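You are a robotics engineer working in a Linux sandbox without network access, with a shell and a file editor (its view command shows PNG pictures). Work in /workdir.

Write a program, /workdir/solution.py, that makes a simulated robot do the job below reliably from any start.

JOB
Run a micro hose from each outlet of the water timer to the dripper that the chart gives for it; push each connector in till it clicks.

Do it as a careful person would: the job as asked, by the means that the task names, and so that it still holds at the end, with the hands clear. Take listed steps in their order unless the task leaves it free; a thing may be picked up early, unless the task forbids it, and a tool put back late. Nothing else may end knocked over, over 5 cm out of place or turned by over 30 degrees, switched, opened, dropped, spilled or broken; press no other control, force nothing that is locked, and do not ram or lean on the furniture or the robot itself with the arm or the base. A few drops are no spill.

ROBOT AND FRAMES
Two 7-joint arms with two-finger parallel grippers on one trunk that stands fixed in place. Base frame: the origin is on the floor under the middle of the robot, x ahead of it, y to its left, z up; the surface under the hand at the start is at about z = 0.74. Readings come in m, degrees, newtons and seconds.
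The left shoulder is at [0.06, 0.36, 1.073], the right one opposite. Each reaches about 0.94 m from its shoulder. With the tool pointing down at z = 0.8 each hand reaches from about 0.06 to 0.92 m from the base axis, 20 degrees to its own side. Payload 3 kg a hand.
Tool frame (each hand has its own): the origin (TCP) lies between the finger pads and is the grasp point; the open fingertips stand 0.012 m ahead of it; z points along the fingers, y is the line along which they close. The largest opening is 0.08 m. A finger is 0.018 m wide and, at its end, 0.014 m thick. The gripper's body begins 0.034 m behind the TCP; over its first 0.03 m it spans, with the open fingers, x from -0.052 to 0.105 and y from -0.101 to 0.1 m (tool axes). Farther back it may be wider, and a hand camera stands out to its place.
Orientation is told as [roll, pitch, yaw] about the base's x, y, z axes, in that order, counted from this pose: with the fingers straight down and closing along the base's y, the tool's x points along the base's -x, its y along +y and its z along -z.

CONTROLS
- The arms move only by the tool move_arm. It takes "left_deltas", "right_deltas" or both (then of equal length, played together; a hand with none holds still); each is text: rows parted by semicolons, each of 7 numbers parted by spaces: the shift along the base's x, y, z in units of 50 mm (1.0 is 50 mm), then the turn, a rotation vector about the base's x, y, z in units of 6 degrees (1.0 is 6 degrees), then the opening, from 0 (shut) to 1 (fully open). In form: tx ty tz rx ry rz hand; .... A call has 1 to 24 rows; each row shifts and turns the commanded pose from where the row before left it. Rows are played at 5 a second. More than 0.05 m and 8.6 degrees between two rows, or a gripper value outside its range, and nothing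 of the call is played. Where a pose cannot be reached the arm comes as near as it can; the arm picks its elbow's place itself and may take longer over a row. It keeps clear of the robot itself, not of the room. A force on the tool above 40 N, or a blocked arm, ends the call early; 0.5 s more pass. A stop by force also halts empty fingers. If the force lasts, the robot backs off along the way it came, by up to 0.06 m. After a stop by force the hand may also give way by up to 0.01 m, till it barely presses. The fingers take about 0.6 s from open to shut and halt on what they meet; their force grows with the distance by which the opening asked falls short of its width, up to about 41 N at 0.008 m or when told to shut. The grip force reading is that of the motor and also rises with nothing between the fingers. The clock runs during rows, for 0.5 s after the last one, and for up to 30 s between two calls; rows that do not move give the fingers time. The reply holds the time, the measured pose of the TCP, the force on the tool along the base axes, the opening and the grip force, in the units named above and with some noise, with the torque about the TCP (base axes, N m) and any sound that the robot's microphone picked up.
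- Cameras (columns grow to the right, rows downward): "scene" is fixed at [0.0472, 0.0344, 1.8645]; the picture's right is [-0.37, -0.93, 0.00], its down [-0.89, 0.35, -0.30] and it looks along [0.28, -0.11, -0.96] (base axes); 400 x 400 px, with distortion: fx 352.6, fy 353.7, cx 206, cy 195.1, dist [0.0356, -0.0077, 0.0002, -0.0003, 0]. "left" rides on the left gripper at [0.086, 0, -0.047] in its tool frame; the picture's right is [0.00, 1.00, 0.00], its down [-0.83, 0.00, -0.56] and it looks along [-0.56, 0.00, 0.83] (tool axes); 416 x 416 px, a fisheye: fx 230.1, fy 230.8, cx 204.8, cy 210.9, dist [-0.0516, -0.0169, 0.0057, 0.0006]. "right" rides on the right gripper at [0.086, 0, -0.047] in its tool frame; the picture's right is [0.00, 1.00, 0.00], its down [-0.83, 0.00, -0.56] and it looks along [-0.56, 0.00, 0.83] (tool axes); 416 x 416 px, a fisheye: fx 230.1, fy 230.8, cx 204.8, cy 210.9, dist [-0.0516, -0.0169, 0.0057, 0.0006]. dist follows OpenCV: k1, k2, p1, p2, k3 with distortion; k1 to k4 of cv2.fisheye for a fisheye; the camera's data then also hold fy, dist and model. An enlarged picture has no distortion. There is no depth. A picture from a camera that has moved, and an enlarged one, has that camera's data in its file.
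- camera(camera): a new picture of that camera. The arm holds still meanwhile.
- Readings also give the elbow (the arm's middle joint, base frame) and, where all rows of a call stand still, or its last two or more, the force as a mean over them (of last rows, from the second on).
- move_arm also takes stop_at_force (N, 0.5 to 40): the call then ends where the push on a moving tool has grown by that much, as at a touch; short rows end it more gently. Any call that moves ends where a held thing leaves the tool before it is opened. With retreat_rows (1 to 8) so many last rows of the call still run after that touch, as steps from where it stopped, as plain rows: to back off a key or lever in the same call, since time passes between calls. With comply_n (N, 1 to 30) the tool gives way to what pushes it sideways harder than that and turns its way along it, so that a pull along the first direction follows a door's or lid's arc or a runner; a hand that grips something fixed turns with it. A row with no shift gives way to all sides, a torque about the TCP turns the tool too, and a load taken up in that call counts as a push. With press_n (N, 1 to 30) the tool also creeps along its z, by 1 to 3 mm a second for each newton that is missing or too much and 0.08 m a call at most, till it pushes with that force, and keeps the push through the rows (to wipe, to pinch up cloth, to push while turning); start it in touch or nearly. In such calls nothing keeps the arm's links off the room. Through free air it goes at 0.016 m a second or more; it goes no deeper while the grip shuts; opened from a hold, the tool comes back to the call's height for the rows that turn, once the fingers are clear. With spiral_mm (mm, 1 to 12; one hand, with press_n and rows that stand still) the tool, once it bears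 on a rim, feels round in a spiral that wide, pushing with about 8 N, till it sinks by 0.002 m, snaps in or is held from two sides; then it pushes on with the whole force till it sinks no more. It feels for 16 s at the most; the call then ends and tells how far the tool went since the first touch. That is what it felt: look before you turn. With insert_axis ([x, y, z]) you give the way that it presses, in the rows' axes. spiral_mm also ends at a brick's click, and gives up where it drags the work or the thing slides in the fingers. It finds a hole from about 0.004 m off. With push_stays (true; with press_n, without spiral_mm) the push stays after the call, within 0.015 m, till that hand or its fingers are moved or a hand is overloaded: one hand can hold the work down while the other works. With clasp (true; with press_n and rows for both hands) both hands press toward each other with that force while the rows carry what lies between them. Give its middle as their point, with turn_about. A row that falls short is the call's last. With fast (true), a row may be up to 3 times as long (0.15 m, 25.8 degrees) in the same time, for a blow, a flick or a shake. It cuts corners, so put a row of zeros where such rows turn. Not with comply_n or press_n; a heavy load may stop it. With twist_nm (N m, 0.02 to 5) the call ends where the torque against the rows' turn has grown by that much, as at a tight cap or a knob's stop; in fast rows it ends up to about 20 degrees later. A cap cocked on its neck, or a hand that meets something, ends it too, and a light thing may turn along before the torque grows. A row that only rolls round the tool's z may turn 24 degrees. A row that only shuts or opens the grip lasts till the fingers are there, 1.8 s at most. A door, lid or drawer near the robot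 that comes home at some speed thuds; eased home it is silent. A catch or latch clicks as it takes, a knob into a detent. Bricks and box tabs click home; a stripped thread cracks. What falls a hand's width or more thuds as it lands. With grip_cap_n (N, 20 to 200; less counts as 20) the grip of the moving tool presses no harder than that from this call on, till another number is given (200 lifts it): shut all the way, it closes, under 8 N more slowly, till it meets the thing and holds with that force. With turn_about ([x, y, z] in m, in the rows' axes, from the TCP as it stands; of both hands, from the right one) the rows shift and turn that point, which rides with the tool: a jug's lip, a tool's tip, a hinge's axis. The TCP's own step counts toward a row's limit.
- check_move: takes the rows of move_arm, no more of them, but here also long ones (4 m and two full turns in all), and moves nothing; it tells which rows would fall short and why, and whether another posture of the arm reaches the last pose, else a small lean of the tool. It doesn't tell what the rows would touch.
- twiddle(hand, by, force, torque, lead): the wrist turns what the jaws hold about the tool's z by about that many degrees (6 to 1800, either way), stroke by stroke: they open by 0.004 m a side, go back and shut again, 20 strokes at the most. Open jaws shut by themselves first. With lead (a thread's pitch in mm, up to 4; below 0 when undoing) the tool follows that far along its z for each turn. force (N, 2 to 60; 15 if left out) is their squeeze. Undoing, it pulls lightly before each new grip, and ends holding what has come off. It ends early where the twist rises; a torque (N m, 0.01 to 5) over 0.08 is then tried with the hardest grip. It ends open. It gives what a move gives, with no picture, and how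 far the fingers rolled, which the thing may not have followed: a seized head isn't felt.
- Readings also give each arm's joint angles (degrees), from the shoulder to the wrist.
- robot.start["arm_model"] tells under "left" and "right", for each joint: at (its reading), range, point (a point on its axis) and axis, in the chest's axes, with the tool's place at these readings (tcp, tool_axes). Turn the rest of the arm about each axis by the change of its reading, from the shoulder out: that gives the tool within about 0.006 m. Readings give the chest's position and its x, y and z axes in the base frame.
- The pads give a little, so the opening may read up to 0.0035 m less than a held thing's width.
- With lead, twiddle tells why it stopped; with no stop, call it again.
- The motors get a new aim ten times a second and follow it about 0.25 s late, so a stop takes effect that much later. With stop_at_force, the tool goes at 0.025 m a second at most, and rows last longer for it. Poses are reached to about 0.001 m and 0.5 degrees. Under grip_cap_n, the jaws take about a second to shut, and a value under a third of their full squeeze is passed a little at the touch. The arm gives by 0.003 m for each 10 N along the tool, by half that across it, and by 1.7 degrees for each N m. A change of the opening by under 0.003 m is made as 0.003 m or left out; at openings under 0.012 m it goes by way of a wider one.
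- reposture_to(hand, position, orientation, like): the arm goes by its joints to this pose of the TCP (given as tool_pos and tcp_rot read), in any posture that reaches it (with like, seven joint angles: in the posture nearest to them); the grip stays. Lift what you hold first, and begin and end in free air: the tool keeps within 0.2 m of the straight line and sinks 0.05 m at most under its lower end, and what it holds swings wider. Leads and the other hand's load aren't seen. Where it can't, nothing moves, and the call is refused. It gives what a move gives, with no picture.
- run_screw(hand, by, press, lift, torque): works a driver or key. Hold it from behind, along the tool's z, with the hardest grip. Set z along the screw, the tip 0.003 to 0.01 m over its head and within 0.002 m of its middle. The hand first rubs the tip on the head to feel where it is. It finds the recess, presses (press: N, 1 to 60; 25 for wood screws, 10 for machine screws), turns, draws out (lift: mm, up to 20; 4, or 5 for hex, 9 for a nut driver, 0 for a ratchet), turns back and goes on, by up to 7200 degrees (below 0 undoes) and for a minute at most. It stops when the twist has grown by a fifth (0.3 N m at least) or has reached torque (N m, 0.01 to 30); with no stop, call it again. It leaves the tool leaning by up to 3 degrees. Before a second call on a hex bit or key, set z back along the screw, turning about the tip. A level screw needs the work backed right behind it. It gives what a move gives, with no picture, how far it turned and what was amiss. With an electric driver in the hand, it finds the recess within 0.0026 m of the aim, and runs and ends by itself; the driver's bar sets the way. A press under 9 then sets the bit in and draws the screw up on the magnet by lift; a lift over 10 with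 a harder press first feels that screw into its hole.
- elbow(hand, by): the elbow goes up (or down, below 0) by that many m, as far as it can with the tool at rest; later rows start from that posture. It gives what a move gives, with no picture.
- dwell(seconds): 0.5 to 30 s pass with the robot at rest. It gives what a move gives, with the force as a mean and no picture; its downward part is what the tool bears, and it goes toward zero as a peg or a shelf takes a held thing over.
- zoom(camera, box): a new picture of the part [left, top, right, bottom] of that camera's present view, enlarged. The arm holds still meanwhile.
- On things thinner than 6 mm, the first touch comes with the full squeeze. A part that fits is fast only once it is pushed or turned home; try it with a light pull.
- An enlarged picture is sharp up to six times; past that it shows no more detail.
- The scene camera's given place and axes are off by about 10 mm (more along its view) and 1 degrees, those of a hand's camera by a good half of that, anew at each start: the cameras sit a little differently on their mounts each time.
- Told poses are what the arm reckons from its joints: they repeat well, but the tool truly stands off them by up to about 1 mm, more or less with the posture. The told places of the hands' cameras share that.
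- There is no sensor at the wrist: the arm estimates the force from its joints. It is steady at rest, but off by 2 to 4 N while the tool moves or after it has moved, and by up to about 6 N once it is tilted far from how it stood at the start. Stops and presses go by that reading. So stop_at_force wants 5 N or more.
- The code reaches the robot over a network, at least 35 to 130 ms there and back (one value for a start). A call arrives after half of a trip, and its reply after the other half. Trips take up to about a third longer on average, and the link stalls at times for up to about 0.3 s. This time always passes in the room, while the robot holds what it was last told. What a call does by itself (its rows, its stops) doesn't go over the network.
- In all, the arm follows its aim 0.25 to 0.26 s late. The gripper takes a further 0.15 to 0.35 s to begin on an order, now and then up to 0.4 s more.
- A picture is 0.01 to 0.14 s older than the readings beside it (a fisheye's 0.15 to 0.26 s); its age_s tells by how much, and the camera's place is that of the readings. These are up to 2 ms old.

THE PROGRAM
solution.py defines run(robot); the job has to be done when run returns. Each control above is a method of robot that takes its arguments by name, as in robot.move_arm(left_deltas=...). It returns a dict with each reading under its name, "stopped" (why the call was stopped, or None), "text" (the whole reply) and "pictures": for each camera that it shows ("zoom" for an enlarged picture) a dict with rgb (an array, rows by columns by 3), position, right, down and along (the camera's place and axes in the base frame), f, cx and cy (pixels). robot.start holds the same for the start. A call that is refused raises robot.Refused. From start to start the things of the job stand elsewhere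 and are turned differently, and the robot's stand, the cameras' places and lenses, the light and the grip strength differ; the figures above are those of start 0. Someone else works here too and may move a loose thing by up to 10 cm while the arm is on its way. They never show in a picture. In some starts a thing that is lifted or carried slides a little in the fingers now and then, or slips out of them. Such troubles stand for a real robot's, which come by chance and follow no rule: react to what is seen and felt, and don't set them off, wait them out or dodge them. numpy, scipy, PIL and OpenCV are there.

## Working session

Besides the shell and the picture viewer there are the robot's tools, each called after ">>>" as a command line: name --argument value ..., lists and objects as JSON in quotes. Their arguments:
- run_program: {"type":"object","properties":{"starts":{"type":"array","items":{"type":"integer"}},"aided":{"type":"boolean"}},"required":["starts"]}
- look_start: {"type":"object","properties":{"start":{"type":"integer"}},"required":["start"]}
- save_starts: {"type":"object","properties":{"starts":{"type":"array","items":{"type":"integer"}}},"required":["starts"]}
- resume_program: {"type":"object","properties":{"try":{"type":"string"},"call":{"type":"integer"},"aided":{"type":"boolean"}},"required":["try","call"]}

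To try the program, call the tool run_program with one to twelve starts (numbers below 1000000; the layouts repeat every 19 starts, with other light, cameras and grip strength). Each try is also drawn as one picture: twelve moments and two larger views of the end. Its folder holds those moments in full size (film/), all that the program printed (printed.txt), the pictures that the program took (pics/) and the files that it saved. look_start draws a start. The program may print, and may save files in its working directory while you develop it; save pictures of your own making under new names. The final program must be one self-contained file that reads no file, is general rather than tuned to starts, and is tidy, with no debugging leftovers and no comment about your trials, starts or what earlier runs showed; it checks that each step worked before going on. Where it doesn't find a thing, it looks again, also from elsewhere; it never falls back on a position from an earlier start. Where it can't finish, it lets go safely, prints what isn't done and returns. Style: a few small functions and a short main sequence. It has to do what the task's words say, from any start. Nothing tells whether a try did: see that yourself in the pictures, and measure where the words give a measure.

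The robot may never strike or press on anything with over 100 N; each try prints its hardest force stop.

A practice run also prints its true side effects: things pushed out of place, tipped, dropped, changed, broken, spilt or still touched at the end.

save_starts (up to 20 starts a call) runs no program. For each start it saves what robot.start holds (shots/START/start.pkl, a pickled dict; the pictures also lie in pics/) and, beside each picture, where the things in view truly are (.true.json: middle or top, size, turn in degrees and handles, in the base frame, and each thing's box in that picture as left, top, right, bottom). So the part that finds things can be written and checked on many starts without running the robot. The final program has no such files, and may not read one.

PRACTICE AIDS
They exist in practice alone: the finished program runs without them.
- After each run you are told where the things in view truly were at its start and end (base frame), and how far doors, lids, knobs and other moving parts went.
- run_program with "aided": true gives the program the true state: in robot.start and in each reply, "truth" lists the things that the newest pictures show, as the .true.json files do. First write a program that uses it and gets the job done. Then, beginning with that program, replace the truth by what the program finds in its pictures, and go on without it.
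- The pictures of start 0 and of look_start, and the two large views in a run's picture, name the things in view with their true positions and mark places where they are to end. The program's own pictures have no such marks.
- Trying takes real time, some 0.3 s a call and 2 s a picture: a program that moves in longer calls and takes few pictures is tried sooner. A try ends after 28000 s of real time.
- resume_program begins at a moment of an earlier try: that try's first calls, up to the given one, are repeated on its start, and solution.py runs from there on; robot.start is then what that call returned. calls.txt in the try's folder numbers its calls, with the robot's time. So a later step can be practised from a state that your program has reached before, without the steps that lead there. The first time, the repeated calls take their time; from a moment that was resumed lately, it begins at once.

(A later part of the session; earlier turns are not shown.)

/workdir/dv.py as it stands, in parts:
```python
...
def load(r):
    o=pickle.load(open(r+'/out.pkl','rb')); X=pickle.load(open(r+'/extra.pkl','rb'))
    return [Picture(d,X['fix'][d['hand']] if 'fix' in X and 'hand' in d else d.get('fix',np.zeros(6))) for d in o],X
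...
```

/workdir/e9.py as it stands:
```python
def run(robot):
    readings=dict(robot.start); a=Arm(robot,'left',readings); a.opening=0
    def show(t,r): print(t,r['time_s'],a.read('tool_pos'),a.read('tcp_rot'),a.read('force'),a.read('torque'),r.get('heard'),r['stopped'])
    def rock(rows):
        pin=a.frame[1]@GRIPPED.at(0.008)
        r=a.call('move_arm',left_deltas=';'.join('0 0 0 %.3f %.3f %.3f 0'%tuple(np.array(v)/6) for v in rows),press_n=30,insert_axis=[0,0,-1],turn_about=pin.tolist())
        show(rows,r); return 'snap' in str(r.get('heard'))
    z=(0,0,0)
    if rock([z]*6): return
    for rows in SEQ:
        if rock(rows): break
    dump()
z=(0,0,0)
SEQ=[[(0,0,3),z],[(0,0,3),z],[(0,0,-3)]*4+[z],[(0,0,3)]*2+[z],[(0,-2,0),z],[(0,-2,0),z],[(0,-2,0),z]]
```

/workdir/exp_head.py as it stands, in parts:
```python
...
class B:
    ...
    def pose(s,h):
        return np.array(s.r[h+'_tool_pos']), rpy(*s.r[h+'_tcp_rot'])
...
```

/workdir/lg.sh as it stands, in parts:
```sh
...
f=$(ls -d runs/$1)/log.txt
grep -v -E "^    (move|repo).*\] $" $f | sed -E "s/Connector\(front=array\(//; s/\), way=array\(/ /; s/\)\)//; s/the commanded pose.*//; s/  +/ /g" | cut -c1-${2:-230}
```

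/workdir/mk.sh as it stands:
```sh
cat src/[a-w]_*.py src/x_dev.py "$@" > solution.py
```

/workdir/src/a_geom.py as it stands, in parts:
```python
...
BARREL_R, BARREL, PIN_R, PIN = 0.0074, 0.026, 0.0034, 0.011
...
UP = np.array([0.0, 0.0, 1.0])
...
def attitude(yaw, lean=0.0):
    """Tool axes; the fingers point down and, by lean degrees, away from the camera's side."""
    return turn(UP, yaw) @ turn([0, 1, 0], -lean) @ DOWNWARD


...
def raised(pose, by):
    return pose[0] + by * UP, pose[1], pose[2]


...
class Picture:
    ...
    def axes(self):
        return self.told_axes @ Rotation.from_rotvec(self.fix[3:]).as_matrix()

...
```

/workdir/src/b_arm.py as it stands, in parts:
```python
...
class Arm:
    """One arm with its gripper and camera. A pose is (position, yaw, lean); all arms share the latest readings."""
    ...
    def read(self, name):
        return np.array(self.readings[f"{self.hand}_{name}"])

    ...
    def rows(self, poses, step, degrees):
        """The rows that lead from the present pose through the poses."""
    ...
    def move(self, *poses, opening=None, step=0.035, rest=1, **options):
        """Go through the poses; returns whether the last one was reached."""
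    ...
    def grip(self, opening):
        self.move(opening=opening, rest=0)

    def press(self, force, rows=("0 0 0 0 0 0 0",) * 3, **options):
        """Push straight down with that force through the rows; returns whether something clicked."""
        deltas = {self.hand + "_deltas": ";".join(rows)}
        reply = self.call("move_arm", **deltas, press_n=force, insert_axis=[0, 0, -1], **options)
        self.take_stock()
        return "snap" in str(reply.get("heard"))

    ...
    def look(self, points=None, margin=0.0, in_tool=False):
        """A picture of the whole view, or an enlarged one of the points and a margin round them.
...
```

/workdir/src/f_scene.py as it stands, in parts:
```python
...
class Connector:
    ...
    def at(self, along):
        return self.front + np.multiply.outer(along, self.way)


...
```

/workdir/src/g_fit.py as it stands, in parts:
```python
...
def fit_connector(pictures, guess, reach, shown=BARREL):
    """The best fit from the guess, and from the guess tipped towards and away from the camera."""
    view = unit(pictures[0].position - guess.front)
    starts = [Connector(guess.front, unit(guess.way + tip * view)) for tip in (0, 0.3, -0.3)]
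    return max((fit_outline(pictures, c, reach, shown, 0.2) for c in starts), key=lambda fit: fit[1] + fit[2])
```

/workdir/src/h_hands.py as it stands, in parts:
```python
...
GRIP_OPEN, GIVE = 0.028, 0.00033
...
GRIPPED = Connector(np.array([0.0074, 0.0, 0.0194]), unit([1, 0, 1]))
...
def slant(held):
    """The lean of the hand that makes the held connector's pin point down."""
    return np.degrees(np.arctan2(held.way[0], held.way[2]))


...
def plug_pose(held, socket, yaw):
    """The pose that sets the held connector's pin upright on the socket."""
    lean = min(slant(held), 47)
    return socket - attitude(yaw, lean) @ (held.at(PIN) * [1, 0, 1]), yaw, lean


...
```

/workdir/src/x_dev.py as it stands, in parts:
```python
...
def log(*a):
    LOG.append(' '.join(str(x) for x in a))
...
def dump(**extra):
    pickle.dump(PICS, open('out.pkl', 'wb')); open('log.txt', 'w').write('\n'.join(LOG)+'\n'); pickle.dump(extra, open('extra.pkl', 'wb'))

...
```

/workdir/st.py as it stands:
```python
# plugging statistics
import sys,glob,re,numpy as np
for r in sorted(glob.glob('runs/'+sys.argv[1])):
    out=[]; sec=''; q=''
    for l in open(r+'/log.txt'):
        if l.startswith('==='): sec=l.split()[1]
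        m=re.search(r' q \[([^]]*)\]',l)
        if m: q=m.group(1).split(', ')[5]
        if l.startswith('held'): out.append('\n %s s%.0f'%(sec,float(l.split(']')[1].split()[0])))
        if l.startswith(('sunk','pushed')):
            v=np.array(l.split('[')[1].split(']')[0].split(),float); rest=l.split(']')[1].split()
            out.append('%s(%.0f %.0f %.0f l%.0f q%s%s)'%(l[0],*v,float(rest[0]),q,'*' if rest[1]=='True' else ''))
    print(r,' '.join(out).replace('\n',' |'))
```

>>> run_program --starts '[21,27,32,34,26,28,29,33,36,37]'

```text
start 21: the program ran to its end; ended at 2052 s after 1409 calls; force stops 0; side effects: none; picture: runs/026_start21/film.png
truly, at the start (base frame, m): micro hose middle [0.248, 0.149, 0.744]; hose connector middle [0.247, 0.336, 0.747], turned 180.0 degrees; hose connector middle [0.248, -0.037, 0.747], turned 180.0 degrees; micro hose middle [0.243, -0.416, 0.746]; hose connector middle [0.296, -0.242, 0.748], turned -122.0 degrees; hose connector middle [0.237, -0.601, 0.747], turned -171.0 degrees; micro hose middle [0.288, 0.09, 0.744]; hose connector middle [0.275, 0.276, 0.747], turned -177.0 degrees; hose connector middle [0.3, -0.096, 0.747], turned -177.0 degrees; micro hose middle [0.248, -0.291, 0.744]; hose connector middle [0.214, -0.107, 0.747], turned -179.0 degrees; hose connector middle [0.278, -0.477, 0.747], turned 177.0 degrees; micro hose middle [0.377, 0.126, 0.744]; hose connector middle [0.415, 0.308, 0.747], turned 168.0 degrees; hose connector middle [0.34, -0.057, 0.747], turned 168.0 degrees; micro hose middle [0.357, -0.355, 0.744]
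truly, at the end (base frame, m): micro hose middle [0.473, -0.224, 0.89]; hose connector middle [0.418, -0.255, 0.792], turned 0.0 degrees; hose connector middle [0.49, -0.195, 0.808], turned -180.0 degrees; micro hose middle [0.243, -0.416, 0.746]; hose connector middle [0.296, -0.242, 0.748], turned -122.0 degrees; hose connector middle [0.237, -0.601, 0.747], turned -171.0 degrees; micro hose middle [0.464, -0.206, 0.891]; hose connector middle [0.418, -0.129, 0.792], turned -69.0 degrees; hose connector middle [0.49, -0.285, 0.808], turned -176.0 degrees; micro hose middle [0.248, -0.291, 0.744]; hose connector middle [0.214, -0.107, 0.747], turned -179.0 degrees; hose connector middle [0.278, -0.477, 0.747], turned 177.0 degrees; micro hose middle [0.454, -0.009, 0.889]; hose connector middle [0.49, 0.075, 0.808], turned 2.0 degrees; hose connector middle [0.417, -0.087, 0.792], turned 178.0 degrees; micro hose middle [0.459, -0.293, 0.889]
D1 left hand: no clear place on the table
D1 left hand: no clear place on the table
D1 left hand: no clear place on the table
D1 left hand: no clear place on the table
D1 left hand: no clear place on the table
D1 left hand: no clear place on the table
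D1 left hand: no clear place on the table
D1 left hand: no clear place on the table
D1 left hand: something lies under the hand
D1 left hand: something lies under the hand
D4 right hand: there is no room to take the connector
D2 left hand: no clear place on the table
D2 left hand: no clear place on the table
D2 left hand: no clear place on the table
D2 left hand: no clear place on the table
D2 left hand: no clear place on the table
D2 left hand: no clear place on the table
D2 left hand: no clear place on the table
D2 left hand: no clear place on the table
D2 left hand: no clear place on the table
D2 left hand: no clear place on the table
D3 right hand: there is no room to take the connector
D3 right hand: there is no room to take the connector
O4 right hand: there is no room to take the connector
O5 right hand: there is no room to take the connector
O5 right hand: there is no room to take the connector
O5 right hand: there is no room to take the connector
Not done: no hose runs from outlets [1, 4].

start 27: the program ran to its end; ended at 1924 s after 1403 calls; force stops 2, the hardest at 52 N; side effects: none; picture: runs/026_start27/film.png
truly, at the start (base frame, m): micro hose middle [0.24, 0.117, 0.744]; hose connector middle [0.241, 0.304, 0.747], turned 179.0 degrees; hose connector middle [0.238, -0.069, 0.747], turned 179.0 degrees; micro hose middle [0.215, -0.331, 0.744]; hose connector middle [0.207, -0.145, 0.747], turned -178.0 degrees; hose connector middle [0.223, -0.518, 0.747], turned -178.0 degrees; micro hose middle [0.292, 0.148, 0.744]; hose connector middle [0.291, 0.335, 0.747], turned 180.0 degrees; hose connector middle [0.293, -0.038, 0.747], turned 180.0 degrees; micro hose middle [0.258, -0.346, 0.744]; hose connector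 middle [0.249, -0.16, 0.747], turned -178.0 degrees; hose connector middle [0.267, -0.532, 0.747], turned -178.0 degrees; micro hose middle [0.337, 0.09, 0.744]; hose connector middle [0.35, 0.276, 0.747], turned 175.0 degrees; hose connector middle [0.323, -0.096, 0.747], turned 175.0 degrees; micro hose middle [0.314, -0.375, 0.744]
truly, at the end (base frame, m): micro hose middle [0.471, -0.244, 0.888]; hose connector middle [0.419, -0.163, 0.792], turned -3.0 degrees; hose connector middle [0.49, -0.325, 0.808], turned -178.0 degrees; micro hose middle [0.215, -0.331, 0.744]; hose connector middle [0.207, -0.145, 0.747], turned -178.0 degrees; hose connector middle [0.223, -0.518, 0.747], turned -178.0 degrees; micro hose middle [0.456, -0.165, 0.889]; hose connector middle [0.418, -0.079, 0.792], turned 30.0 degrees; hose connector middle [0.49, -0.235, 0.808], turned 123.0 degrees; micro hose middle [0.258, -0.346, 0.744]; hose connector middle [0.249, -0.16, 0.747], turned -178.0 degrees; hose connector middle [0.267, -0.532, 0.747], turned -178.0 degrees; micro hose middle [0.46, 0.039, 0.889]; hose connector middle [0.49, 0.125, 0.808], turned 0.0 degrees; hose connector middle [0.419, -0.038, 0.792], turned 177.0 degrees; micro hose middle [0.456, -0.214, 0.881]
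D1 left hand: no clear place on the table
D1 left hand: no clear place on the table
D1 left hand: no clear place on the table
D1 left hand: no clear place on the table
D1 left hand: no clear place on the table
D1 left hand: no clear place on the table
D1 left hand: no clear place on the table
D1 left hand: no clear place on the table
D1 left hand: no clear place on the table
D1 left hand: no clear place on the table
D4 right hand: there is no room to take the connector
D4 right hand: the connector has slid in the fingers
D2 left hand: no clear place on the table
D2 left hand: no clear place on the table
D2 left hand: no clear place on the table
D2 left hand: no clear place on the table
D2 left hand: no clear place on the table
D2 left hand: no clear place on the table
D2 left hand: no clear place on the table
D2 left hand: no clear place on the table
D2 left hand: no clear place on the table
D2 left hand: no clear place on the table
D3 right hand: a hose lies out of reach
D3 right hand: a hose lies out of reach
O3 right hand: there is no room to take the connector
O4 right hand: there is no room to take the connector
O5 right hand: the connector is not held well
O5 right hand: there is no room to take the connector
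Not done: no hose runs from outlets [1, 4].

start 32: the program ran to its end; ended at 1771 s after 1302 calls; force stops 0; side effects: none; picture: runs/026_start32/film.png
truly, at the start (base frame, m): micro hose middle [0.228, 0.172, 0.744]; hose connector middle [0.244, 0.358, 0.747], turned 175.0 degrees; hose connector middle [0.212, -0.014, 0.747], turned 175.0 degrees; micro hose middle [0.235, -0.308, 0.744]; hose connector middle [0.224, -0.122, 0.747], turned -177.0 degrees; hose connector middle [0.246, -0.494, 0.747], turned -177.0 degrees; micro hose middle [0.279, 0.224, 0.744]; hose connector middle [0.298, 0.409, 0.747], turned 174.0 degrees; hose connector middle [0.26, 0.038, 0.747], turned 174.0 degrees; micro hose middle [0.258, -0.21, 0.744]; hose connector middle [0.249, -0.024, 0.747], turned -178.0 degrees; hose connector middle [0.267, -0.397, 0.747], turned -178.0 degrees; micro hose middle [0.361, 0.187, 0.744]; hose connector middle [0.386, 0.372, 0.747], turned 172.0 degrees; hose connector middle [0.337, 0.002, 0.747], turned 172.0 degrees; micro hose middle [0.367, -0.276, 0.744]
truly, at the end (base frame, m): micro hose middle [0.466, -0.108, 0.888]; hose connector middle [0.418, -0.029, 0.792], turned -31.0 degrees; hose connector middle [0.49, -0.185, 0.808], turned -150.0 degrees; micro hose middle [0.233, -0.308, 0.744]; hose connector middle [0.224, -0.122, 0.748], turned 3.0 degrees; hose connector middle [0.246, -0.495, 0.748], turned -177.0 degrees; micro hose middle [0.443, -0.149, 0.885]; hose connector middle [0.417, -0.155, 0.792], turned 7.0 degrees; hose connector middle [0.49, -0.095, 0.808], turned 180.0 degrees; micro hose middle [0.452, 0.048, 0.887]; hose connector middle [0.49, -0.005, 0.808], turned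 -14.0 degrees; hose connector middle [0.418, 0.055, 0.792], turned -120.0 degrees; micro hose middle [0.46, 0.091, 0.89]; hose connector middle [0.49, 0.175, 0.808], turned 0.0 degrees; hose connector middle [0.418, 0.013, 0.792], turned 180.0 degrees; micro hose middle [0.456, -0.191, 0.89]
D1 left hand: no clear place on the table
D1 left hand: no clear place on the table
D1 left hand: no clear place on the table
D1 left hand: no clear place on the table
D1 left hand: no clear place on the table
D1 left hand: no clear place on the table
D1 left hand: no clear place on the table
D1 left hand: no clear place on the table
D1 left hand: no clear place on the table
D1 left hand: no clear place on the table
D4 right hand: there is no room to take the connector
D4 right hand: there is no room to take the connector
D3 right hand: there is no room to take the connector
O2 left hand: there is no room to take the connector
O3 right hand: there is no room to take the connector
O0 left hand: the connector lies badly
O0 left hand: there is no room to take the connector
O0 left hand: there is no room to take the connector
O5 right hand: there is no room to take the connector
O5 right hand: there is no room to take the connector
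Not done: no hose runs from outlets [4].

start 34: the program ran to its end; ended at 1987 s after 1442 calls; force stops 0; side effects: none; picture: runs/026_start34/film.png
truly, at the start (base frame, m): micro hose middle [0.221, 0.149, 0.744]; hose connector middle [0.215, 0.335, 0.747], turned -179.0 degrees; hose connector middle [0.228, -0.037, 0.747], turned -179.0 degrees; micro hose middle [0.237, -0.293, 0.744]; hose connector middle [0.251, -0.107, 0.747], turned 175.0 degrees; hose connector middle [0.224, -0.479, 0.747], turned 175.0 degrees; micro hose middle [0.334, 0.196, 0.744]; hose connector middle [0.371, 0.379, 0.747], turned 171.0 degrees; hose connector middle [0.29, 0.014, 0.747], turned 170.0 degrees; micro hose middle [0.292, -0.289, 0.744]; hose connector middle [0.296, -0.103, 0.747], turned 178.0 degrees; hose connector middle [0.288, -0.476, 0.747], turned 178.0 degrees; micro hose middle [0.307, 0.251, 0.745]; hose connector middle [0.303, 0.437, 0.747], turned 178.0 degrees; hose connector middle [0.341, 0.071, 0.748], turned -78.0 degrees; micro hose middle [0.33, -0.219, 0.744]
truly, at the end (base frame, m): micro hose middle [0.469, -0.192, 0.887]; hose connector middle [0.418, -0.113, 0.792], turned -23.0 degrees; hose connector middle [0.49, -0.275, 0.808], turned -173.0 degrees; micro hose middle [0.237, -0.295, 0.744]; hose connector middle [0.248, -0.109, 0.747], turned 178.0 degrees; hose connector middle [0.224, -0.481, 0.748], turned 176.0 degrees; micro hose middle [0.469, 0.091, 0.887]; hose connector middle [0.49, 0.175, 0.808], turned 2.0 degrees; hose connector middle [0.417, 0.013, 0.792], turned -180.0 degrees; micro hose middle [0.292, -0.289, 0.744]; hose connector middle [0.296, -0.102, 0.747], turned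 179.0 degrees; hose connector middle [0.288, -0.476, 0.748], turned 179.0 degrees; micro hose middle [0.306, 0.252, 0.744]; hose connector middle [0.303, 0.438, 0.748], turned 177.0 degrees; hose connector middle [0.342, 0.073, 0.748], turned -161.0 degrees; micro hose middle [0.47, 0.004, 0.888]
D5 right hand: there is no room to take the connector
D1 left hand: there is no room to take the connector
D4 right hand: a hose lies out of reach
D4 right hand: a hose lies out of reach
D4 right hand: a hose lies out of reach
D4 right hand: a hose lies out of reach
D4 right hand: a hose lies out of reach
D4 right hand: a hose lies out of reach
D4 right hand: a hose lies out of reach
D4 right hand: a hose lies out of reach
D4 right hand: a hose lies out of reach
D4 right hand: a hose lies out of reach
D2 left hand: no clear place on the table
D2 left hand: no clear place on the table
D2 left hand: no clear place on the table
D2 left hand: no clear place on the table
D2 left hand: no clear place on the table
D2 left hand: no clear place on the table
D2 left hand: no clear place on the table
D2 left hand: no clear place on the table
D2 left hand: no clear place on the table
D2 left hand: no clear place on the table
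D3 right hand: a hose lies out of reach
D3 right hand: a hose lies out of reach
D3 right hand: a hose lies out of reach
D3 right hand: a hose lies out of reach
D3 right hand: a hose lies out of reach
D3 right hand: a hose lies out of reach
D3 right hand: a hose lies out of reach
D3 right hand: a hose lies out of reach
D3 right hand: a hose lies out of reach
D3 right hand: a hose lies out of reach
O0 left hand: there is no room to take the connector
O0 left hand: there is no room to take the connector
O5 right hand: there is no room to take the connector
Not done: no hose runs from outlets [1, 3, 6].

start 26: the program ran to its end; ended at 1655 s after 1147 calls; force stops 0; side effects: none; picture: runs/026_start26/film.png
truly, at the start (base frame, m): micro hose middle [0.273, 0.087, 0.744]; hose connector middle [0.266, 0.274, 0.747], turned -179.0 degrees; hose connector middle [0.279, -0.099, 0.747], turned -179.0 degrees; micro hose middle [0.27, -0.359, 0.744]; hose connector middle [0.266, -0.172, 0.747], turned -179.0 degrees; micro hose middle [0.329, 0.076, 0.744]; hose connector middle [0.306, 0.261, 0.747], turned -173.0 degrees; hose connector middle [0.353, -0.109, 0.747], turned -174.0 degrees; micro hose middle [0.339, -0.391, 0.744]; hose connector middle [0.342, -0.205, 0.747], turned 179.0 degrees; hose connector middle [0.337, -0.578, 0.747], turned 179.0 degrees; micro hose middle [0.396, 0.043, 0.744]; hose connector middle [0.405, 0.229, 0.747], turned 177.0 degrees; hose connector middle [0.388, -0.144, 0.747], turned 177.0 degrees; micro hose middle [0.41, -0.388, 0.744]; hose connector middle [0.383, -0.203, 0.747], turned -172.0 degrees
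truly, at the end (base frame, m): micro hose middle [0.52, -0.293, 0.888]; hose connector middle [0.468, -0.213, 0.792], turned -4.0 degrees; hose connector middle [0.54, -0.375, 0.808], turned -179.0 degrees; micro hose middle [0.27, -0.359, 0.744]; hose connector middle [0.266, -0.172, 0.747], turned -179.0 degrees; hose connector middle [0.274, -0.545, 0.747], turned -180.0 degrees; micro hose middle [0.519, -0.01, 0.887]; hose connector middle [0.54, 0.075, 0.808], turned 1.0 degrees; hose connector middle [0.467, -0.088, 0.792], turned -177.0 degrees; micro hose middle [0.514, -0.208, 0.889]; hose connector middle [0.468, -0.129, 0.792], turned -29.0 degrees; hose connector middle [0.54, -0.285, 0.809], turned -179.0 degrees; micro hose middle [0.52, -0.105, 0.887]; hose connector middle [0.54, -0.015, 0.808], turned 0.0 degrees; hose connector middle [0.468, -0.171, 0.792], turned -178.0 degrees; micro hose middle [0.515, -0.26, 0.882]
D2 left hand: no clear place on the table
D2 left hand: no clear place on the table
D2 left hand: no clear place on the table
D2 left hand: no clear place on the table
D2 left hand: no clear place on the table
D2 left hand: no clear place on the table
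D2 left hand: no clear place on the table
D2 left hand: no clear place on the table
D2 left hand: no clear place on the table
D2 left hand: no clear place on the table
O1 left hand: there is no room to take the connector
O4 right hand: there is no room to take the connector
O0 left hand: there is no room to take the connector
O0 left hand: there is no room to take the connector
O5 right hand: there is no room to take the connector
O5 right hand: there is no room to take the connector
Not done: no hose runs from outlets [1].

start 28: the program ran to its end; ended at 1557 s after 1011 calls; force stops 1, the hardest at 51 N; side effects: none; picture: runs/026_start28/film.png
truly, at the start (base frame, m): micro hose middle [0.434, 0.221, 0.744]; hose connector middle [0.423, 0.407, 0.747], turned -177.0 degrees; hose connector middle [0.446, 0.034, 0.747], turned -176.0 degrees; micro hose middle [0.322, -0.33, 0.744]; hose connector middle [0.308, -0.144, 0.747], turned -176.0 degrees; hose connector middle [0.336, -0.516, 0.747], turned -176.0 degrees; micro hose middle [0.33, 0.151, 0.744]; hose connector middle [0.311, 0.337, 0.747], turned -175.0 degrees; hose connector middle [0.35, -0.034, 0.747], turned -175.0 degrees; micro hose middle [0.397, -0.315, 0.744]; hose connector middle [0.404, -0.129, 0.747], turned 177.0 degrees; hose connector middle [0.39, -0.501, 0.747], turned 177.0 degrees; micro hose middle [0.403, 0.005, 0.745]; hose connector middle [0.446, 0.186, 0.748], turned -105.0 degrees; hose connector middle [0.361, -0.177, 0.747], turned 170.0 degrees; micro hose middle [0.46, -0.248, 0.744]
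truly, at the end (base frame, m): micro hose middle [0.558, -0.043, 0.89]; hose connector middle [0.59, 0.035, 0.808], turned 4.0 degrees; hose connector middle [0.518, -0.121, 0.793], turned -178.0 degrees; micro hose middle [0.553, -0.159, 0.889]; hose connector middle [0.518, -0.079, 0.792], turned -5.0 degrees; hose connector middle [0.59, -0.235, 0.808], turned -180.0 degrees; micro hose middle [0.572, 0.039, 0.888]; hose connector middle [0.59, 0.125, 0.808], turned 1.0 degrees; hose connector middle [0.518, -0.037, 0.792], turned -174.0 degrees; micro hose middle [0.573, -0.238, 0.887]; hose connector middle [0.518, -0.163, 0.792], turned 5.0 degrees; hose connector middle [0.59, -0.325, 0.808], turned -178.0 degrees; micro hose middle [0.551, 0.006, 0.885]; hose connector middle [0.59, -0.055, 0.808], turned 8.0 degrees; hose connector middle [0.518, 0.005, 0.792], turned -147.0 degrees; micro hose middle [0.551, -0.214, 0.883]
D3 right hand: the connector has slid in the fingers
O2 left hand: there is no room to take the connector
O3 right hand: there is no room to take the connector
O0 left hand: there is no room to take the connector
O5 right hand: there is no room to take the connector
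O5 right hand: there is no room to take the connector
All six hoses are plugged in.

start 29: the program ran to its end; ended at 1819 s after 1210 calls; force stops 1, the hardest at 57 N; side effects: none; picture: runs/026_start29/film.png
truly, at the start (base frame, m): micro hose middle [0.287, 0.114, 0.744]; hose connector middle [0.283, 0.301, 0.747], turned -179.0 degrees; hose connector middle [0.29, -0.072, 0.747], turned -179.0 degrees; micro hose middle [0.276, -0.339, 0.744]; hose connector middle [0.287, -0.153, 0.747], turned 176.0 degrees; hose connector middle [0.265, -0.526, 0.747], turned 176.0 degrees; micro hose middle [0.341, 0.147, 0.744]; hose connector middle [0.353, 0.333, 0.747], turned 176.0 degrees; hose connector middle [0.33, -0.04, 0.747], turned 176.0 degrees; micro hose middle [0.328, -0.279, 0.744]; hose connector middle [0.348, -0.094, 0.747], turned 173.0 degrees; hose connector middle [0.309, -0.465, 0.747], turned 173.0 degrees; micro hose middle [0.382, 0.167, 0.744]; hose connector middle [0.393, 0.353, 0.747], turned 176.0 degrees; hose connector middle [0.372, -0.019, 0.747], turned 176.0 degrees; micro hose middle [0.37, -0.34, 0.744]
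truly, at the end (base frame, m): micro hose middle [0.523, -0.239, 0.888]; hose connector middle [0.468, -0.163, 0.792], turned -2.0 degrees; hose connector middle [0.54, -0.325, 0.808], turned -179.0 degrees; micro hose middle [0.497, -0.209, 0.883]; hose connector middle [0.468, -0.205, 0.792], turned 0.0 degrees; hose connector middle [0.54, -0.145, 0.808], turned -180.0 degrees; micro hose middle [0.522, 0.04, 0.887]; hose connector middle [0.54, 0.125, 0.808], turned 2.0 degrees; hose connector middle [0.468, -0.037, 0.792], turned -179.0 degrees; micro hose middle [0.329, -0.281, 0.744]; hose connector middle [0.348, -0.095, 0.748], turned 174.0 degrees; hose connector middle [0.31, -0.467, 0.748], turned -7.0 degrees; micro hose middle [0.506, -0.037, 0.888]; hose connector middle [0.54, 0.035, 0.808], turned 43.0 degrees; hose connector middle [0.468, -0.121, 0.792], turned 146.0 degrees; micro hose middle [0.503, -0.166, 0.888]
D1 left hand: the connector has slid in the fingers
D4 right hand: the connector has slid in the fingers
D2 left hand: no clear place on the table
D2 left hand: no clear place on the table
D2 left hand: no clear place on the table
D2 left hand: no clear place on the table
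D2 left hand: no clear place on the table
D2 left hand: no clear place on the table
D2 left hand: no clear place on the table
D2 left hand: no clear place on the table
D2 left hand: no clear place on the table
D2 left hand: no clear place on the table
D3 right hand: there is no room to take the connector
O3 right hand: the connector lies badly
O0 left hand: there is no room to take the connector
O5 right hand: there is no room to take the connector
Not done: no hose runs from outlets [1].

start 33: the program ran to its end; ended at 2004 s after 1421 calls; force stops 0; side effects: none; picture: runs/026_start33/film.png
truly, at the start (base frame, m): micro hose middle [0.282, 0.055, 0.744]; hose connector middle [0.283, 0.242, 0.747], turned 179.0 degrees; hose connector middle [0.281, -0.131, 0.747], turned 179.0 degrees; micro hose middle [0.274, -0.392, 0.744]; hose connector middle [0.256, -0.207, 0.747], turned -175.0 degrees; hose connector middle [0.292, -0.578, 0.747], turned -175.0 degrees; micro hose middle [0.326, 0.046, 0.744]; hose connector middle [0.328, 0.232, 0.747], turned 179.0 degrees; hose connector middle [0.324, -0.141, 0.747], turned 179.0 degrees; micro hose middle [0.323, -0.389, 0.744]; hose connector middle [0.315, -0.202, 0.747], turned -178.0 degrees; hose connector middle [0.332, -0.575, 0.747], turned -178.0 degrees; micro hose middle [0.401, 0.101, 0.744]; hose connector middle [0.442, 0.283, 0.747], turned 167.0 degrees; hose connector middle [0.36, -0.081, 0.747], turned 167.0 degrees; micro hose middle [0.423, -0.35, 0.744]
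truly, at the end (base frame, m): micro hose middle [0.508, -0.009, 0.889]; hose connector middle [0.54, 0.075, 0.808], turned 1.0 degrees; hose connector middle [0.468, -0.087, 0.793], turned -180.0 degrees; micro hose middle [0.493, -0.257, 0.881]; hose connector middle [0.468, -0.255, 0.792], turned 4.0 degrees; hose connector middle [0.54, -0.195, 0.808], turned -179.0 degrees; micro hose middle [0.518, -0.095, 0.889]; hose connector middle [0.54, -0.015, 0.809], turned 5.0 degrees; hose connector middle [0.468, -0.171, 0.792], turned -178.0 degrees; micro hose middle [0.518, -0.291, 0.889]; hose connector middle [0.468, -0.213, 0.792], turned -2.0 degrees; hose connector middle [0.54, -0.375, 0.808], turned -179.0 degrees; micro hose middle [0.513, -0.064, 0.803]; hose connector middle [0.539, -0.105, 0.808], turned -114.0 degrees; hose connector middle [0.376, 0.008, 0.751], turned 93.0 degrees; micro hose middle [0.507, -0.208, 0.89]
D2 left hand: the connector has slid in the fingers
D2 left hand: the connector lies badly
D3 right hand: there is no room to take the connector
O2 left hand: the free end of a hose is not in view
O2 left hand: the free end of a hose is not in view
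O2 left hand: the free end of a hose is not in view
O2 left hand: the free end of a hose is not in view
O2 left hand: a hose lies out of reach
O2 left hand: the free end of a hose is not in view
O2 left hand: the free end of a hose is not in view
O2 left hand: the free end of a hose is not in view
O2 left hand: the free end of a hose is not in view
O2 left hand: the free end of a hose is not in view
O4 right hand: the connector has slid in the fingers
O4 right hand: there is no room to take the connector
O4 right hand: the connector has slid in the fingers
O4 right hand: there is no room to take the connector
O0 left hand: there is no room to take the connector
O5 right hand: there is no room to take the connector
Not done: no hose runs from outlets [1].

start 36: the program ran to its end; ended at 2093 s after 1457 calls; force stops 1, the hardest at 51 N; side effects: none; picture: runs/026_start36/film.png
truly, at the start (base frame, m): micro hose middle [0.278, 0.052, 0.744]; hose connector middle [0.296, 0.238, 0.747], turned 174.0 degrees; hose connector middle [0.259, -0.134, 0.747], turned 174.0 degrees; micro hose middle [0.335, -0.457, 0.744]; hose connector middle [0.284, -0.278, 0.747], turned -165.0 degrees; hose connector middle [0.386, -0.637, 0.747], turned -165.0 degrees; micro hose middle [0.326, 0.057, 0.744]; hose connector middle [0.344, 0.243, 0.747], turned 174.0 degrees; hose connector middle [0.307, -0.129, 0.747], turned 174.0 degrees; micro hose middle [0.402, -0.359, 0.746]; hose connector middle [0.331, -0.188, 0.748], turned -67.0 degrees; hose connector middle [0.454, -0.538, 0.747], turned -158.0 degrees; micro hose middle [0.447, 0.137, 0.744]; hose connector middle [0.505, 0.314, 0.747], turned 161.0 degrees; hose connector middle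 [0.389, -0.041, 0.747], turned 161.0 degrees; micro hose middle [0.378, -0.314, 0.744]
truly, at the end (base frame, m): micro hose middle [0.512, -0.008, 0.892]; hose connector middle [0.54, 0.075, 0.808], turned 3.0 degrees; hose connector middle [0.468, -0.086, 0.797], turned -179.0 degrees; micro hose middle [0.494, -0.251, 0.884]; hose connector middle [0.468, -0.255, 0.792], turned -30.0 degrees; hose connector middle [0.54, -0.195, 0.808], turned -179.0 degrees; micro hose middle [0.51, -0.291, 0.89]; hose connector middle [0.468, -0.213, 0.792], turned 19.0 degrees; hose connector middle [0.54, -0.375, 0.808], turned -180.0 degrees; micro hose middle [0.509, -0.093, 0.89]; hose connector middle [0.54, -0.015, 0.808], turned 3.0 degrees; hose connector middle [0.468, -0.171, 0.792], turned -148.0 degrees; micro hose middle [0.501, -0.048, 0.887]; hose connector middle [0.54, -0.105, 0.808], turned 2.0 degrees; hose connector middle [0.468, -0.045, 0.792], turned -176.0 degrees; micro hose middle [0.505, -0.207, 0.889]
D1 left hand: there is no room to take the connector
D2 left hand: no clear place on the table
D2 left hand: no clear place on the table
D2 left hand: something lies under the hand
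D2 left hand: no clear place on the table
D2 left hand: no clear place on the table
D2 left hand: no clear place on the table
D3 right hand: the right hand did not get where it should
D3 right hand: the right hand did not get where it should
D3 right hand: the right hand did not get where it should
O3 right hand: there is no room to take the connector
O4 right hand: the connector is not held well
O0 left hand: the connector has slid in the fingers
O0 left hand: the free end of a hose is not in view
O0 left hand: the free end of a hose is not in view
O0 left hand: the free end of a hose is not in view
O0 left hand: the free end of a hose is not in view
O0 left hand: the free end of a hose is not in view
O0 left hand: the free end of a hose is not in view
O0 left hand: the free end of a hose is not in view
O0 left hand: the free end of a hose is not in view
O0 left hand: the free end of a hose is not in view
O5 right hand: there is no room to take the connector
Not done: no hose runs from outlets [2].

start 37: the program ran to its end; ended at 1583 s after 1063 calls; force stops 0; side effects: none; picture: runs/026_start37/film.png
truly, at the start (base frame, m): micro hose middle [0.278, 0.108, 0.744]; hose connector middle [0.269, 0.294, 0.747], turned -178.0 degrees; hose connector middle [0.287, -0.078, 0.747], turned -178.0 degrees; micro hose middle [0.291, -0.358, 0.744]; hose connector middle [0.294, -0.172, 0.747], turned 178.0 degrees; hose connector middle [0.288, -0.545, 0.747], turned 178.0 degrees; micro hose middle [0.328, 0.117, 0.744]; hose connector middle [0.328, 0.303, 0.747], turned 180.0 degrees; hose connector middle [0.329, -0.07, 0.747], turned 180.0 degrees; micro hose middle [0.35, -0.388, 0.744]; hose connector middle [0.358, -0.202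, 0.747], turned 177.0 degrees; hose connector middle [0.341, -0.574, 0.747], turned 177.0 degrees; micro hose middle [0.39, 0.182, 0.744]; hose connector middle [0.424, 0.365, 0.747], turned 169.0 degrees; hose connector middle [0.357, -0.002, 0.747], turned 169.0 degrees; micro hose middle [0.392, -0.334, 0.744]
truly, at the end (base frame, m): micro hose middle [0.513, -0.245, 0.889]; hose connector middle [0.468, -0.163, 0.792], turned 2.0 degrees; hose connector middle [0.54, -0.325, 0.808], turned -179.0 degrees; micro hose middle [0.495, -0.203, 0.882]; hose connector middle [0.468, -0.205, 0.792], turned -30.0 degrees; hose connector middle [0.54, -0.145, 0.808], turned -180.0 degrees; micro hose middle [0.513, 0.042, 0.889]; hose connector middle [0.54, 0.125, 0.808], turned 5.0 degrees; hose connector middle [0.468, -0.037, 0.792], turned -179.0 degrees; micro hose middle [0.513, -0.162, 0.888]; hose connector middle [0.468, -0.079, 0.792], turned -30.0 degrees; hose connector middle [0.54, -0.235, 0.808], turned -179.0 degrees; micro hose middle [0.516, -0.045, 0.89]; hose connector middle [0.54, 0.035, 0.808], turned 5.0 degrees; hose connector middle [0.467, -0.121, 0.792], turned -178.0 degrees; micro hose middle [0.52, -0.027, 0.889]
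D2 left hand: there is no room to take the connector
D3 right hand: there is no room to take the connector
O2 left hand: there is no room to take the connector
O3 right hand: there is no room to take the connector
O3 right hand: there is no room to take the connector
O4 right hand: there is no room to take the connector
O5 right hand: there is no room to take the connector
O5 right hand: there is no room to take the connector
All six hoses are plugged in.
```

```bash
cd /workdir; cat > t26.py <<'EOF'
import glob,re,numpy as np
ok=[];bad=[]
for f in sorted(glob.glob('runs/02[0236]_*/log.txt')):
    L=open(f).read().split('\n')
    for i,l in enumerate(L):
        if l.startswith('held'):
            m=[x for x in L[i-4:i] if x.startswith('    move')][-2]
            v=re.findall(r'\[([^]]*)\]',m); p=np.array(eval(v[0])); r=eval(v[1]); s=1 if m.split()[1]=='l' else -1
            if p[1]*s<0.0: ok.append((round(p[0],2),round(p[1]*s,2),round(r[2]*s)))
        if l.startswith('cannot') and 'other arm' in l:
            P=eval(re.search(r'\[\[.*?\]\]',l).group(0))[-1]; s=1 if l.split()[1]=='left' else -1
            bad.append((P[0],P[1]*s,round(P[3]*s),P[4]))
print('ok',[(float(a),float(b),c) for a,b,c in sorted(set(ok),key=lambda t:t[1])][:26]); print('bad',sorted(set(bad)))
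EOF
python t26.py; grep -H -B2 "force on the tool\b.*above\|above 40\|too much force\|stopped.*force limit" runs/026_*/log.txt | head -3 | cut -c1-300; grep -h -o "stopped in row [0-9]* ([a-z]* hand): [a-z ]*" runs/026_*/log.txt | sed -E 's/row [0-9]+ \([a-z]+ hand\)//' | sort | uniq -c
```

```text
ok [(0.31, -0.22, -97), (0.28, -0.21, -84), (0.25, -0.2, 14), (0.31, -0.2, -86), (0.27, -0.18, -77), (0.24, -0.17, -80), (0.25, -0.17, -101), (0.25, -0.14, -93), (0.23, -0.14, -66), (0.21, -0.12, -53), (0.22, -0.12, -81), (0.21, -0.12, -82), (0.21, -0.11, -82), (0.24, -0.1, -76), (0.29, -0.07, -69), (0.22, -0.07, -84), (0.27, -0.06, -36), (0.26, -0.05, -91), (0.29, -0.03, -77), (0.38, -0.01, 4)]
bad [(0.25, -0.23, -92, -45.5), (0.3, -0.25, -108, -45.5)]
     94 stopped in : it sank and bears again
      4 stopped in : the arm was blocked 
      7 stopped in : the force on the tool changed by as much as was asked
      5 stopped in : the force on the tool passed its limit at 
      1 stopped in : the held thing left the tool
```

```bash
cd /workdir; for f in runs/026_*/log.txt; do awk -v f=$f '/^===/{s=$2} /passed its limit|arm was blocked/{print substr(f,10,7), s; print "  <", p2; print "  <",p1; print "  !",$0} {p2=p1; p1=$0}' $f; done | sed -E 's/  +/ /g; s/the commanded pose.*//; s/Connector\(front=array//' | cut -c1-250
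```

```text
start21 O3
 < move r 1512.3 [0.408, -0.2556, 0.8074] [1.7, -47.5, -1.5] F [2.3, 2.2, 0.7] w 0.0134 q [-44, -82, 125, 161, 160, 34, -52] ['the right tool went since the first touch: [-0.0006, -0.0009, -0.0036]', 'stopped in row 3 (right hand): it sank and bears 
 < sunk [1.3265 0.6667 6.3416] 0.5 False
 ! move r 1517.4 [0.4067, -0.2555, 0.8017] [0.6, -49.6, 0.0] F [0.7, 1.4, 2.6] w 0.0134 q [-40, -87, 129, 160, 162, 33, -48] ['the right forearm leant on something, up to 68 N', 'heard: snap', 'hardest press of base, trunk or arm so far: 65 N', "stop
start21 O3
 < move r 1517.4 [0.4067, -0.2555, 0.8017] [0.6, -49.6, 0.0] F [0.7, 1.4, 2.6] w 0.0134 q [-40, -87, 129, 160, 162, 33, -48] ['the right forearm leant on something, up to 68 N', 'heard: snap', 'hardest press of base, trunk or arm so far: 65 N', "stop
 < pushed [ 2.6265 0.5667 12.0416] 2.6 True [0.7 1.4 2.6]
 ! move r 1519.4 [0.4068, -0.2554, 0.8017] [0.4, -49.5, 0.3] F [0.8, 2.6, 2.9] w 0.0134 q [-40, -87, 129, 160, 162, 33, -48] ['the right forearm leant on something, up to 46 N', 'hardest press of base, trunk or arm so far: 65 N', "stopped in row 2 (r
start21 O3
 < eased [0.8 2.6 2.9]
 < move r 1520.7 [0.4068, -0.2554, 0.8017] [0.3, -49.5, 0.3] F [1.9, 0.6, 2.7] w 0.0244 q [-40, -87, 129, 160, 162, 33, -48] ['the right forearm leant on something, up to 43 N', 'hardest press of base, trunk or arm so far: 65 N']
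 ! move r 1521.6 [0.4063, -0.2576, 0.8026] [0.0, -49.6, 0.3] F [2.3, 1.4, 1.9] w 0.0244 q [-40, -86, 129, 161, 162, 33, -48] ['the right forearm leant on something, up to 43 N', 'hardest press of base, trunk or arm so far: 65 N', "stopped in row 2 (r
start21 O3
 < move r 1520.7 [0.4068, -0.2554, 0.8017] [0.3, -49.5, 0.3] F [1.9, 0.6, 2.7] w 0.0244 q [-40, -87, 129, 160, 162, 33, -48] ['the right forearm leant on something, up to 43 N', 'hardest press of base, trunk or arm so far: 65 N']
 < move r 1521.6 [0.4063, -0.2576, 0.8026] [0.0, -49.6, 0.3] F [2.3, 1.4, 1.9] w 0.0244 q [-40, -86, 129, 161, 162, 33, -48] ['the right forearm leant on something, up to 43 N', 'hardest press of base, trunk or arm so far: 65 N', "stopped in row 2 (r
 ! move r 1522.4 [0.406, -0.2577, 0.8024] [-0.1, -49.5, 0.5] F [1.5, 1.2, 1.3] w 0.0244 q [-40, -86, 129, 161, 162, 33, -48] ['the right forearm leant on something, up to 36 N', 'hardest press of base, trunk or arm so far: 65 N', "stopped in row 2 (r
start27 D4
 < move r 720.7 [0.4766, -0.2361, 0.8212] [0.1, -50.1, 2.6] F [4.9, 1.8, 26.5] w 0.0136 q [-58, -80, 117, 152, 158, 34, -66] 
 < pushed [ 4.6064 1.7466 10.6705] 4.3 False [ 4.9 1.8 26.5]
 ! move r 722.8 [0.4751, -0.2345, 0.8158] [0.0, -50.8, -2.9] F [0.9, 1.3, 13.9] w 0.0132 q [-59, -79, 118, 149, 158, 27, -63] ['stopped in row 8 (right hand): the force on the tool passed its limit at 52 N (the readings are from after the stop); 
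start27 D4
 < move r 829.8 [0.4751, -0.2366, 0.8175] [0.2, -51.2, 2.5] F [6.0, 5.6, 27.4] w 0.0134 q [-58, -80, 118, 152, 161, 34, -68] 
 < pushed [ 7.528 2.2441 13.682 ] 4.2 False [ 6. 5.6 27.4]
 ! move r 830.8 [0.475, -0.2363, 0.8163] [0.1, -51.4, 1.8] F [0.9, -0.1, 1.9] w 0.0132 q [-58, -80, 118, 151, 162, 33, -68] ['stopped in row 3 (right hand): the force on the tool passed its limit at 40 N (the readings are from after the stop); 
start28 D3
 < move r 642.0 [0.577, -0.1453, 0.8198] [0.3, -48.6, 2.8] F [3.4, -5.2, 28.9] w 0.0137 q [-49, 61, 67, 136, -143, 58, 112] 
 < pushed [ 2.1463 -0.151 9.8391] 3.5 False [ 3.4 -5.2 28.9]
 ! move r 644.1 [0.5765, -0.1445, 0.8155] [0.1, -51.0, -3.0] F [0.1, -0.1, 1.5] w 0.0137 q [-46, 61, 67, 137, -143, 65, 118] ['stopped in row 8 (right hand): the force on the tool passed its limit at 51 N (the readings are from after the stop); 
start29 D4
 < move r 570.0 [0.5263, -0.236, 0.8214] [-0.1, -49.9, 3.0] F [4.7, 3.0, 29.5] w 0.0136 q [-73, -70, 114, 143, 159, 31, -84] 
 < pushed [3.9031 1.2295 8.5004] 4.2 False [ 4.7 3. 29.5]
 ! move r 572.3 [0.5253, -0.2345, 0.8148] [0.5, -50.8, -3.7] F [-4.3, 5.4, 10.6] w 0.0133 q [-74, -70, 116, 140, 162, 24, -81] ['stopped in row 8 (right hand): the force on the tool passed its limit at 57 N (the readings are from after the stop); 
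start36 D4
 < move r 488.6 [0.5267, -0.2863, 0.8217] [0.1, -51.1, 3.0] F [6.0, -1.4, 29.8] w 0.0137 q [-79, -66, 114, 147, 163, 38, -95] 
 < pushed [4.3799 1.4862 7.6112] 4.1 False [ 6. -1.4 29.8]
 ! move r 490.5 [0.5248, -0.2849, 0.8179] [0.4, -52.5, -3.4] F [11.0, 0.2, 13.0] w 0.0133 q [-73, -78, 116, 146, 162, 34, -76] ['stopped in row 7 (right hand): the force on the tool passed its limit at 51 N (the readings are from after the stop); 
```

```bash
cd /workdir; python st.py '026_*' | python -c "
import sys,re
n=0;first=0
for l in sys.stdin:
    parts=l.strip().split('|'); out=[]
    for p in parts[1:]:
        if 's(' in p:
            n+=1
            if p.count('p(')<=1 and '*' in p and p.count('s(')==1: first+=1
            else: out.append(re.sub(r' q-?\d+','',p.strip()))
    print(parts[0][14:],' | '.join(out))
print(first,n)"; grep -c leant runs/02*/log.txt | grep -v ':0'
```

```text
21   D4 s49 s(1 1 4 l1) p(2 0 10 l3) p(3 0 11 l4*) | O4 s51 s(1 -0 -12 l-0) s(5 -0 5 l1) p(6 -1 7 l3) p(7 -1 12 l4*)
26   
27   D4 s46 s(4 1 7 l0) p(4 1 8 l3) p(5 2 11 l4) p(6 0 16 l5) | D4 s48 s(5 2 8 l1) p(7 2 10 l2) p(8 2 14 l4) p(8 2 15 l4) p(7 2 18 l2*) | O3 s54 s(-0 2 3 l0) p(1 1 5 l3) p(2 2 6 l4) p(4 1 7 l7) p(3 2 8 l1) p(2 1 8 l-2) p(2 2 9 l-5) p(4 1 15 l3*)
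28   D1 s44 s(2 -0 7 l-0) p(3 0 10 l3) p(2 1 11 l4) p(2 -0 12 l7) p(1 0 13 l1*) | D2 s44 s(5 -0 7 l0) p(5 -0 8 l3) p(5 1 8 l4) p(5 -0 9 l7) p(2 1 13 l1*) | D3 s45 s(2 -0 7 l1) p(2 -1 7 l3) p(2 -0 10 l4) p(3 -1 14 l6) p(2 -0 15 l2) | O2 s47 s(3 0 6 l1) p(3 -0 8 l2) p(3 1 12 l4*) | O3 s46 s(1 1 5 l1) p(1 -0 9 l3) p(1 0 11 l4*) | O5 s46 s(2 1 6 l1) p(3 1 7 l3) p(3 1 9 l4) p(3 -0 10 l7) p(2 1 14 l1*)
29   D1 s43 s(1 -0 1 l0) s(-3 -1 4 l1) p(-2 -0 7 l3) p(-2 -0 7 l4) p(-1 -0 7 l7) p(-2 0 7 l1) p(-2 -1 7 l-2) p(-3 -0 8 l-5) p(-0 -0 9 l3) | D4 s46 s(3 1 7 l1) p(4 1 7 l3) p(4 1 9 l4) p(5 -0 15 l5) | O1 s43 s(2 -0 4 l0) p(3 -0 5 l2) p(4 0 7 l4) p(6 -1 11 l7*)
32   D5 s46 s(3 -1 6 l0) p(4 -1 7 l3) p(4 -1 8 l4) p(4 -1 8 l7) p(2 -0 11 l1*) | O3 s48 s(4 0 7 l1) p(5 0 7 l3) p(6 0 8 l4) p(6 -1 9 l7) p(6 0 13 l1*)
33   D1 s44 s(3 0 7 l0) p(3 1 9 l4) p(2 1 15 l4*) | D2 s44 s(4 0 6 l1) p(4 1 7 l3) p(4 1 8 l4) p(4 0 12 l7) p(3 1 14 l1) p(3 0 14 l-2) p(2 1 14 l-5) p(5 1 15 l3) | D2 s44 s(4 -0 7 l1) p(3 1 9 l3) p(3 1 15 l4*) | O4 s48 s(5 -1 6 l1) p(6 1 8 l3) p(5 1 12 l4) p(7 0 16 l7) | O4 s46 s(4 1 8 l1) p(5 1 11 l3) p(5 2 16 l4) | O4 s54 s(0 1 4 l0) p(2 1 5 l3) p(2 1 6 l4) p(4 0 12 l7*) | O0 s48 s(5 0 6 l0) p(5 1 7 l3) p(5 1 8 l4) p(5 1 10 l7) p(3 1 14 l1) p(3 0 14 l-2*)
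34   D0 s44 s(3 0 7 l1) p(3 0 10 l3) p(3 1 11 l4) p(3 -0 12 l7) p(2 0 14 l1*) | D5 s44 s(2 2 7 l1) p(2 1 7 l3) p(3 1 7 l4) p(3 1 9 l7) p(1 1 12 l1*) | O5 s47 s(0 1 6 l1) p(0 1 6 l1) p(0 1 6 l1) p(0 1 6 l1) p(0 1 6 l1) p(0 1 6 l1) p(0 1 6 l1) p(0 1 6 l1) s(1 1 6 l1) p(1 0 11 l2*)
36   D4 s47 s(4 1 6 l1) p(4 1 7 l3) p(4 1 8 l4) p(6 0 11 l6) p(5 1 16 l2*) | O2 s44 s(3 -1 6 l0) p(3 -0 11 l3) p(3 0 13 l4*) | O0 s48 s(5 -0 8 l1) p(8 -0 14 l3) p(14 1 25 l3)
37   D0 s44 s(2 -1 8 l0) p(2 -0 11 l3) p(2 0 14 l4*) | D1 s44 s(3 -1 8 l1) p(2 -0 12 l3) p(2 0 17 l4*) | D2 s45 s(3 -1 8 l1) p(3 -0 9 l3) p(3 1 10 l4) p(4 -1 11 l7) p(1 0 15 l1*) | O1 s47 s(3 -0 7 l1) p(3 0 11 l2) p(2 1 13 l4*) | O0 s48 s(3 -1 8 l2) p(3 -0 8 l2) p(3 0 9 l4) p(4 -0 10 l7) p(2 0 13 l1*) | O5 s48 s(2 1 6 l1) p(2 1 8 l3) p(2 1 9 l4) p(2 -0 10 l7) p(1 1 12 l1*)
71 106
runs/026_start21/log.txt:6
```

```bash
cd /workdir; python - <<'EOF'
import pickle,numpy as np
X=pickle.load(open('runs/023_start21/extra.pkl','rb')); print(X['S'][6].round(5).tolist(), X['fix']['left'].round(5).tolist())
open('e9.py','w').write('''
S=np.array(%s); FIX=np.array(%s)
def run(robot):
    readings=dict(robot.start); a=Arm(robot,'left',readings); a.opening=0; a.fix[:]=FIX
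    def ease(): a.move(raised(a.pose, GIVE*max(a.read('force')[2],0)),step=0.005)
    def ladder(levels=(14,18,22,25,28,30)):
        for f in levels:
            if a.press(f,['0 0 0 0 0 0 0']*5): return f
        return 0
    def rock():
        for tw,tip in [(0,2),(3,4),(-3,0),(3,-3),(0,2),(0,5),(0,0)]:
            if a.press(30,a.rows([(a.pose[0],tw,45+tip)]*4,1,2),turn_about=(a.axes@GRIPPED.at(0.005)).tolist()): return True
    def regrip(depth):
        a.grip(0.021); pose=plug_pose(GRIPPED,S-depth*UP,0); a.move(pose,step=0.005); a.move(pose); a.grip(0)
    rock(); ease()
    for dl,dx,dy in [(0,0,0),(3,0,0),(-3,0,0),(6,0,0),(-6,0,0),(0,3,0),(0,-3,0),(0,0,2),(0,0,0),(1.5,0,0),(-1.5,0,0),(0,5,0)]:
        regrip(PIN); a.move(raised(a.pose,0.02),step=0.004); a.move(raised(a.pose,0.02))
        pic=a.look(GRIPPED.at(0.002),0.019,in_tool=True); h,p,b=fit_connector([pic],GRIPPED,0.006,shown=0.008)
        lean=45+dl; pose=(S+[dx/1e3,dy/1e3,0]-attitude(0,lean)@GRIPPED.at(PIN),0,lean)
        a.move(raised(pose,0.02)); a.move(raised(pose,0.003),step=0.01); f0=a.read('force')
        a.press(10,spiral_mm=4); s=(pose[0]-a.pose[0])*1e3; rot=a.read('tcp_rot'); f=ladder()
        out='dl %%s dx %%s dy %%s seen %%.0f %%s | sunk %%s rot %%s | click %%s at %%s F %%s'%%(dl,dx,dy,slant(h),(h.at(PIN)*1e3).round(1),s.round(1),rot,f,((pose[0]-a.pose[0])*1e3).round(1),(a.read('force')-f0).round(0))
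        ease()
        if not f:
            regrip(0.005); f=ladder(); out+=' | regrip %%s %%s'%%(f,((pose[0]-a.pose[0])*1e3).round(1))
            if not f: out+=' rock %%s'%%rock()
            ease()
        print(out)
    dump()
'''%(X['S'][6].round(5).tolist(), X['fix']['left'].round(5).tolist()))
EOF
sh mk.sh e9.py
```

```text
[0.49097, 0.07529, 0.80018] [0.00548, -0.00077, 0.00149, -0.00696, 0.00928, 0.00197]
```

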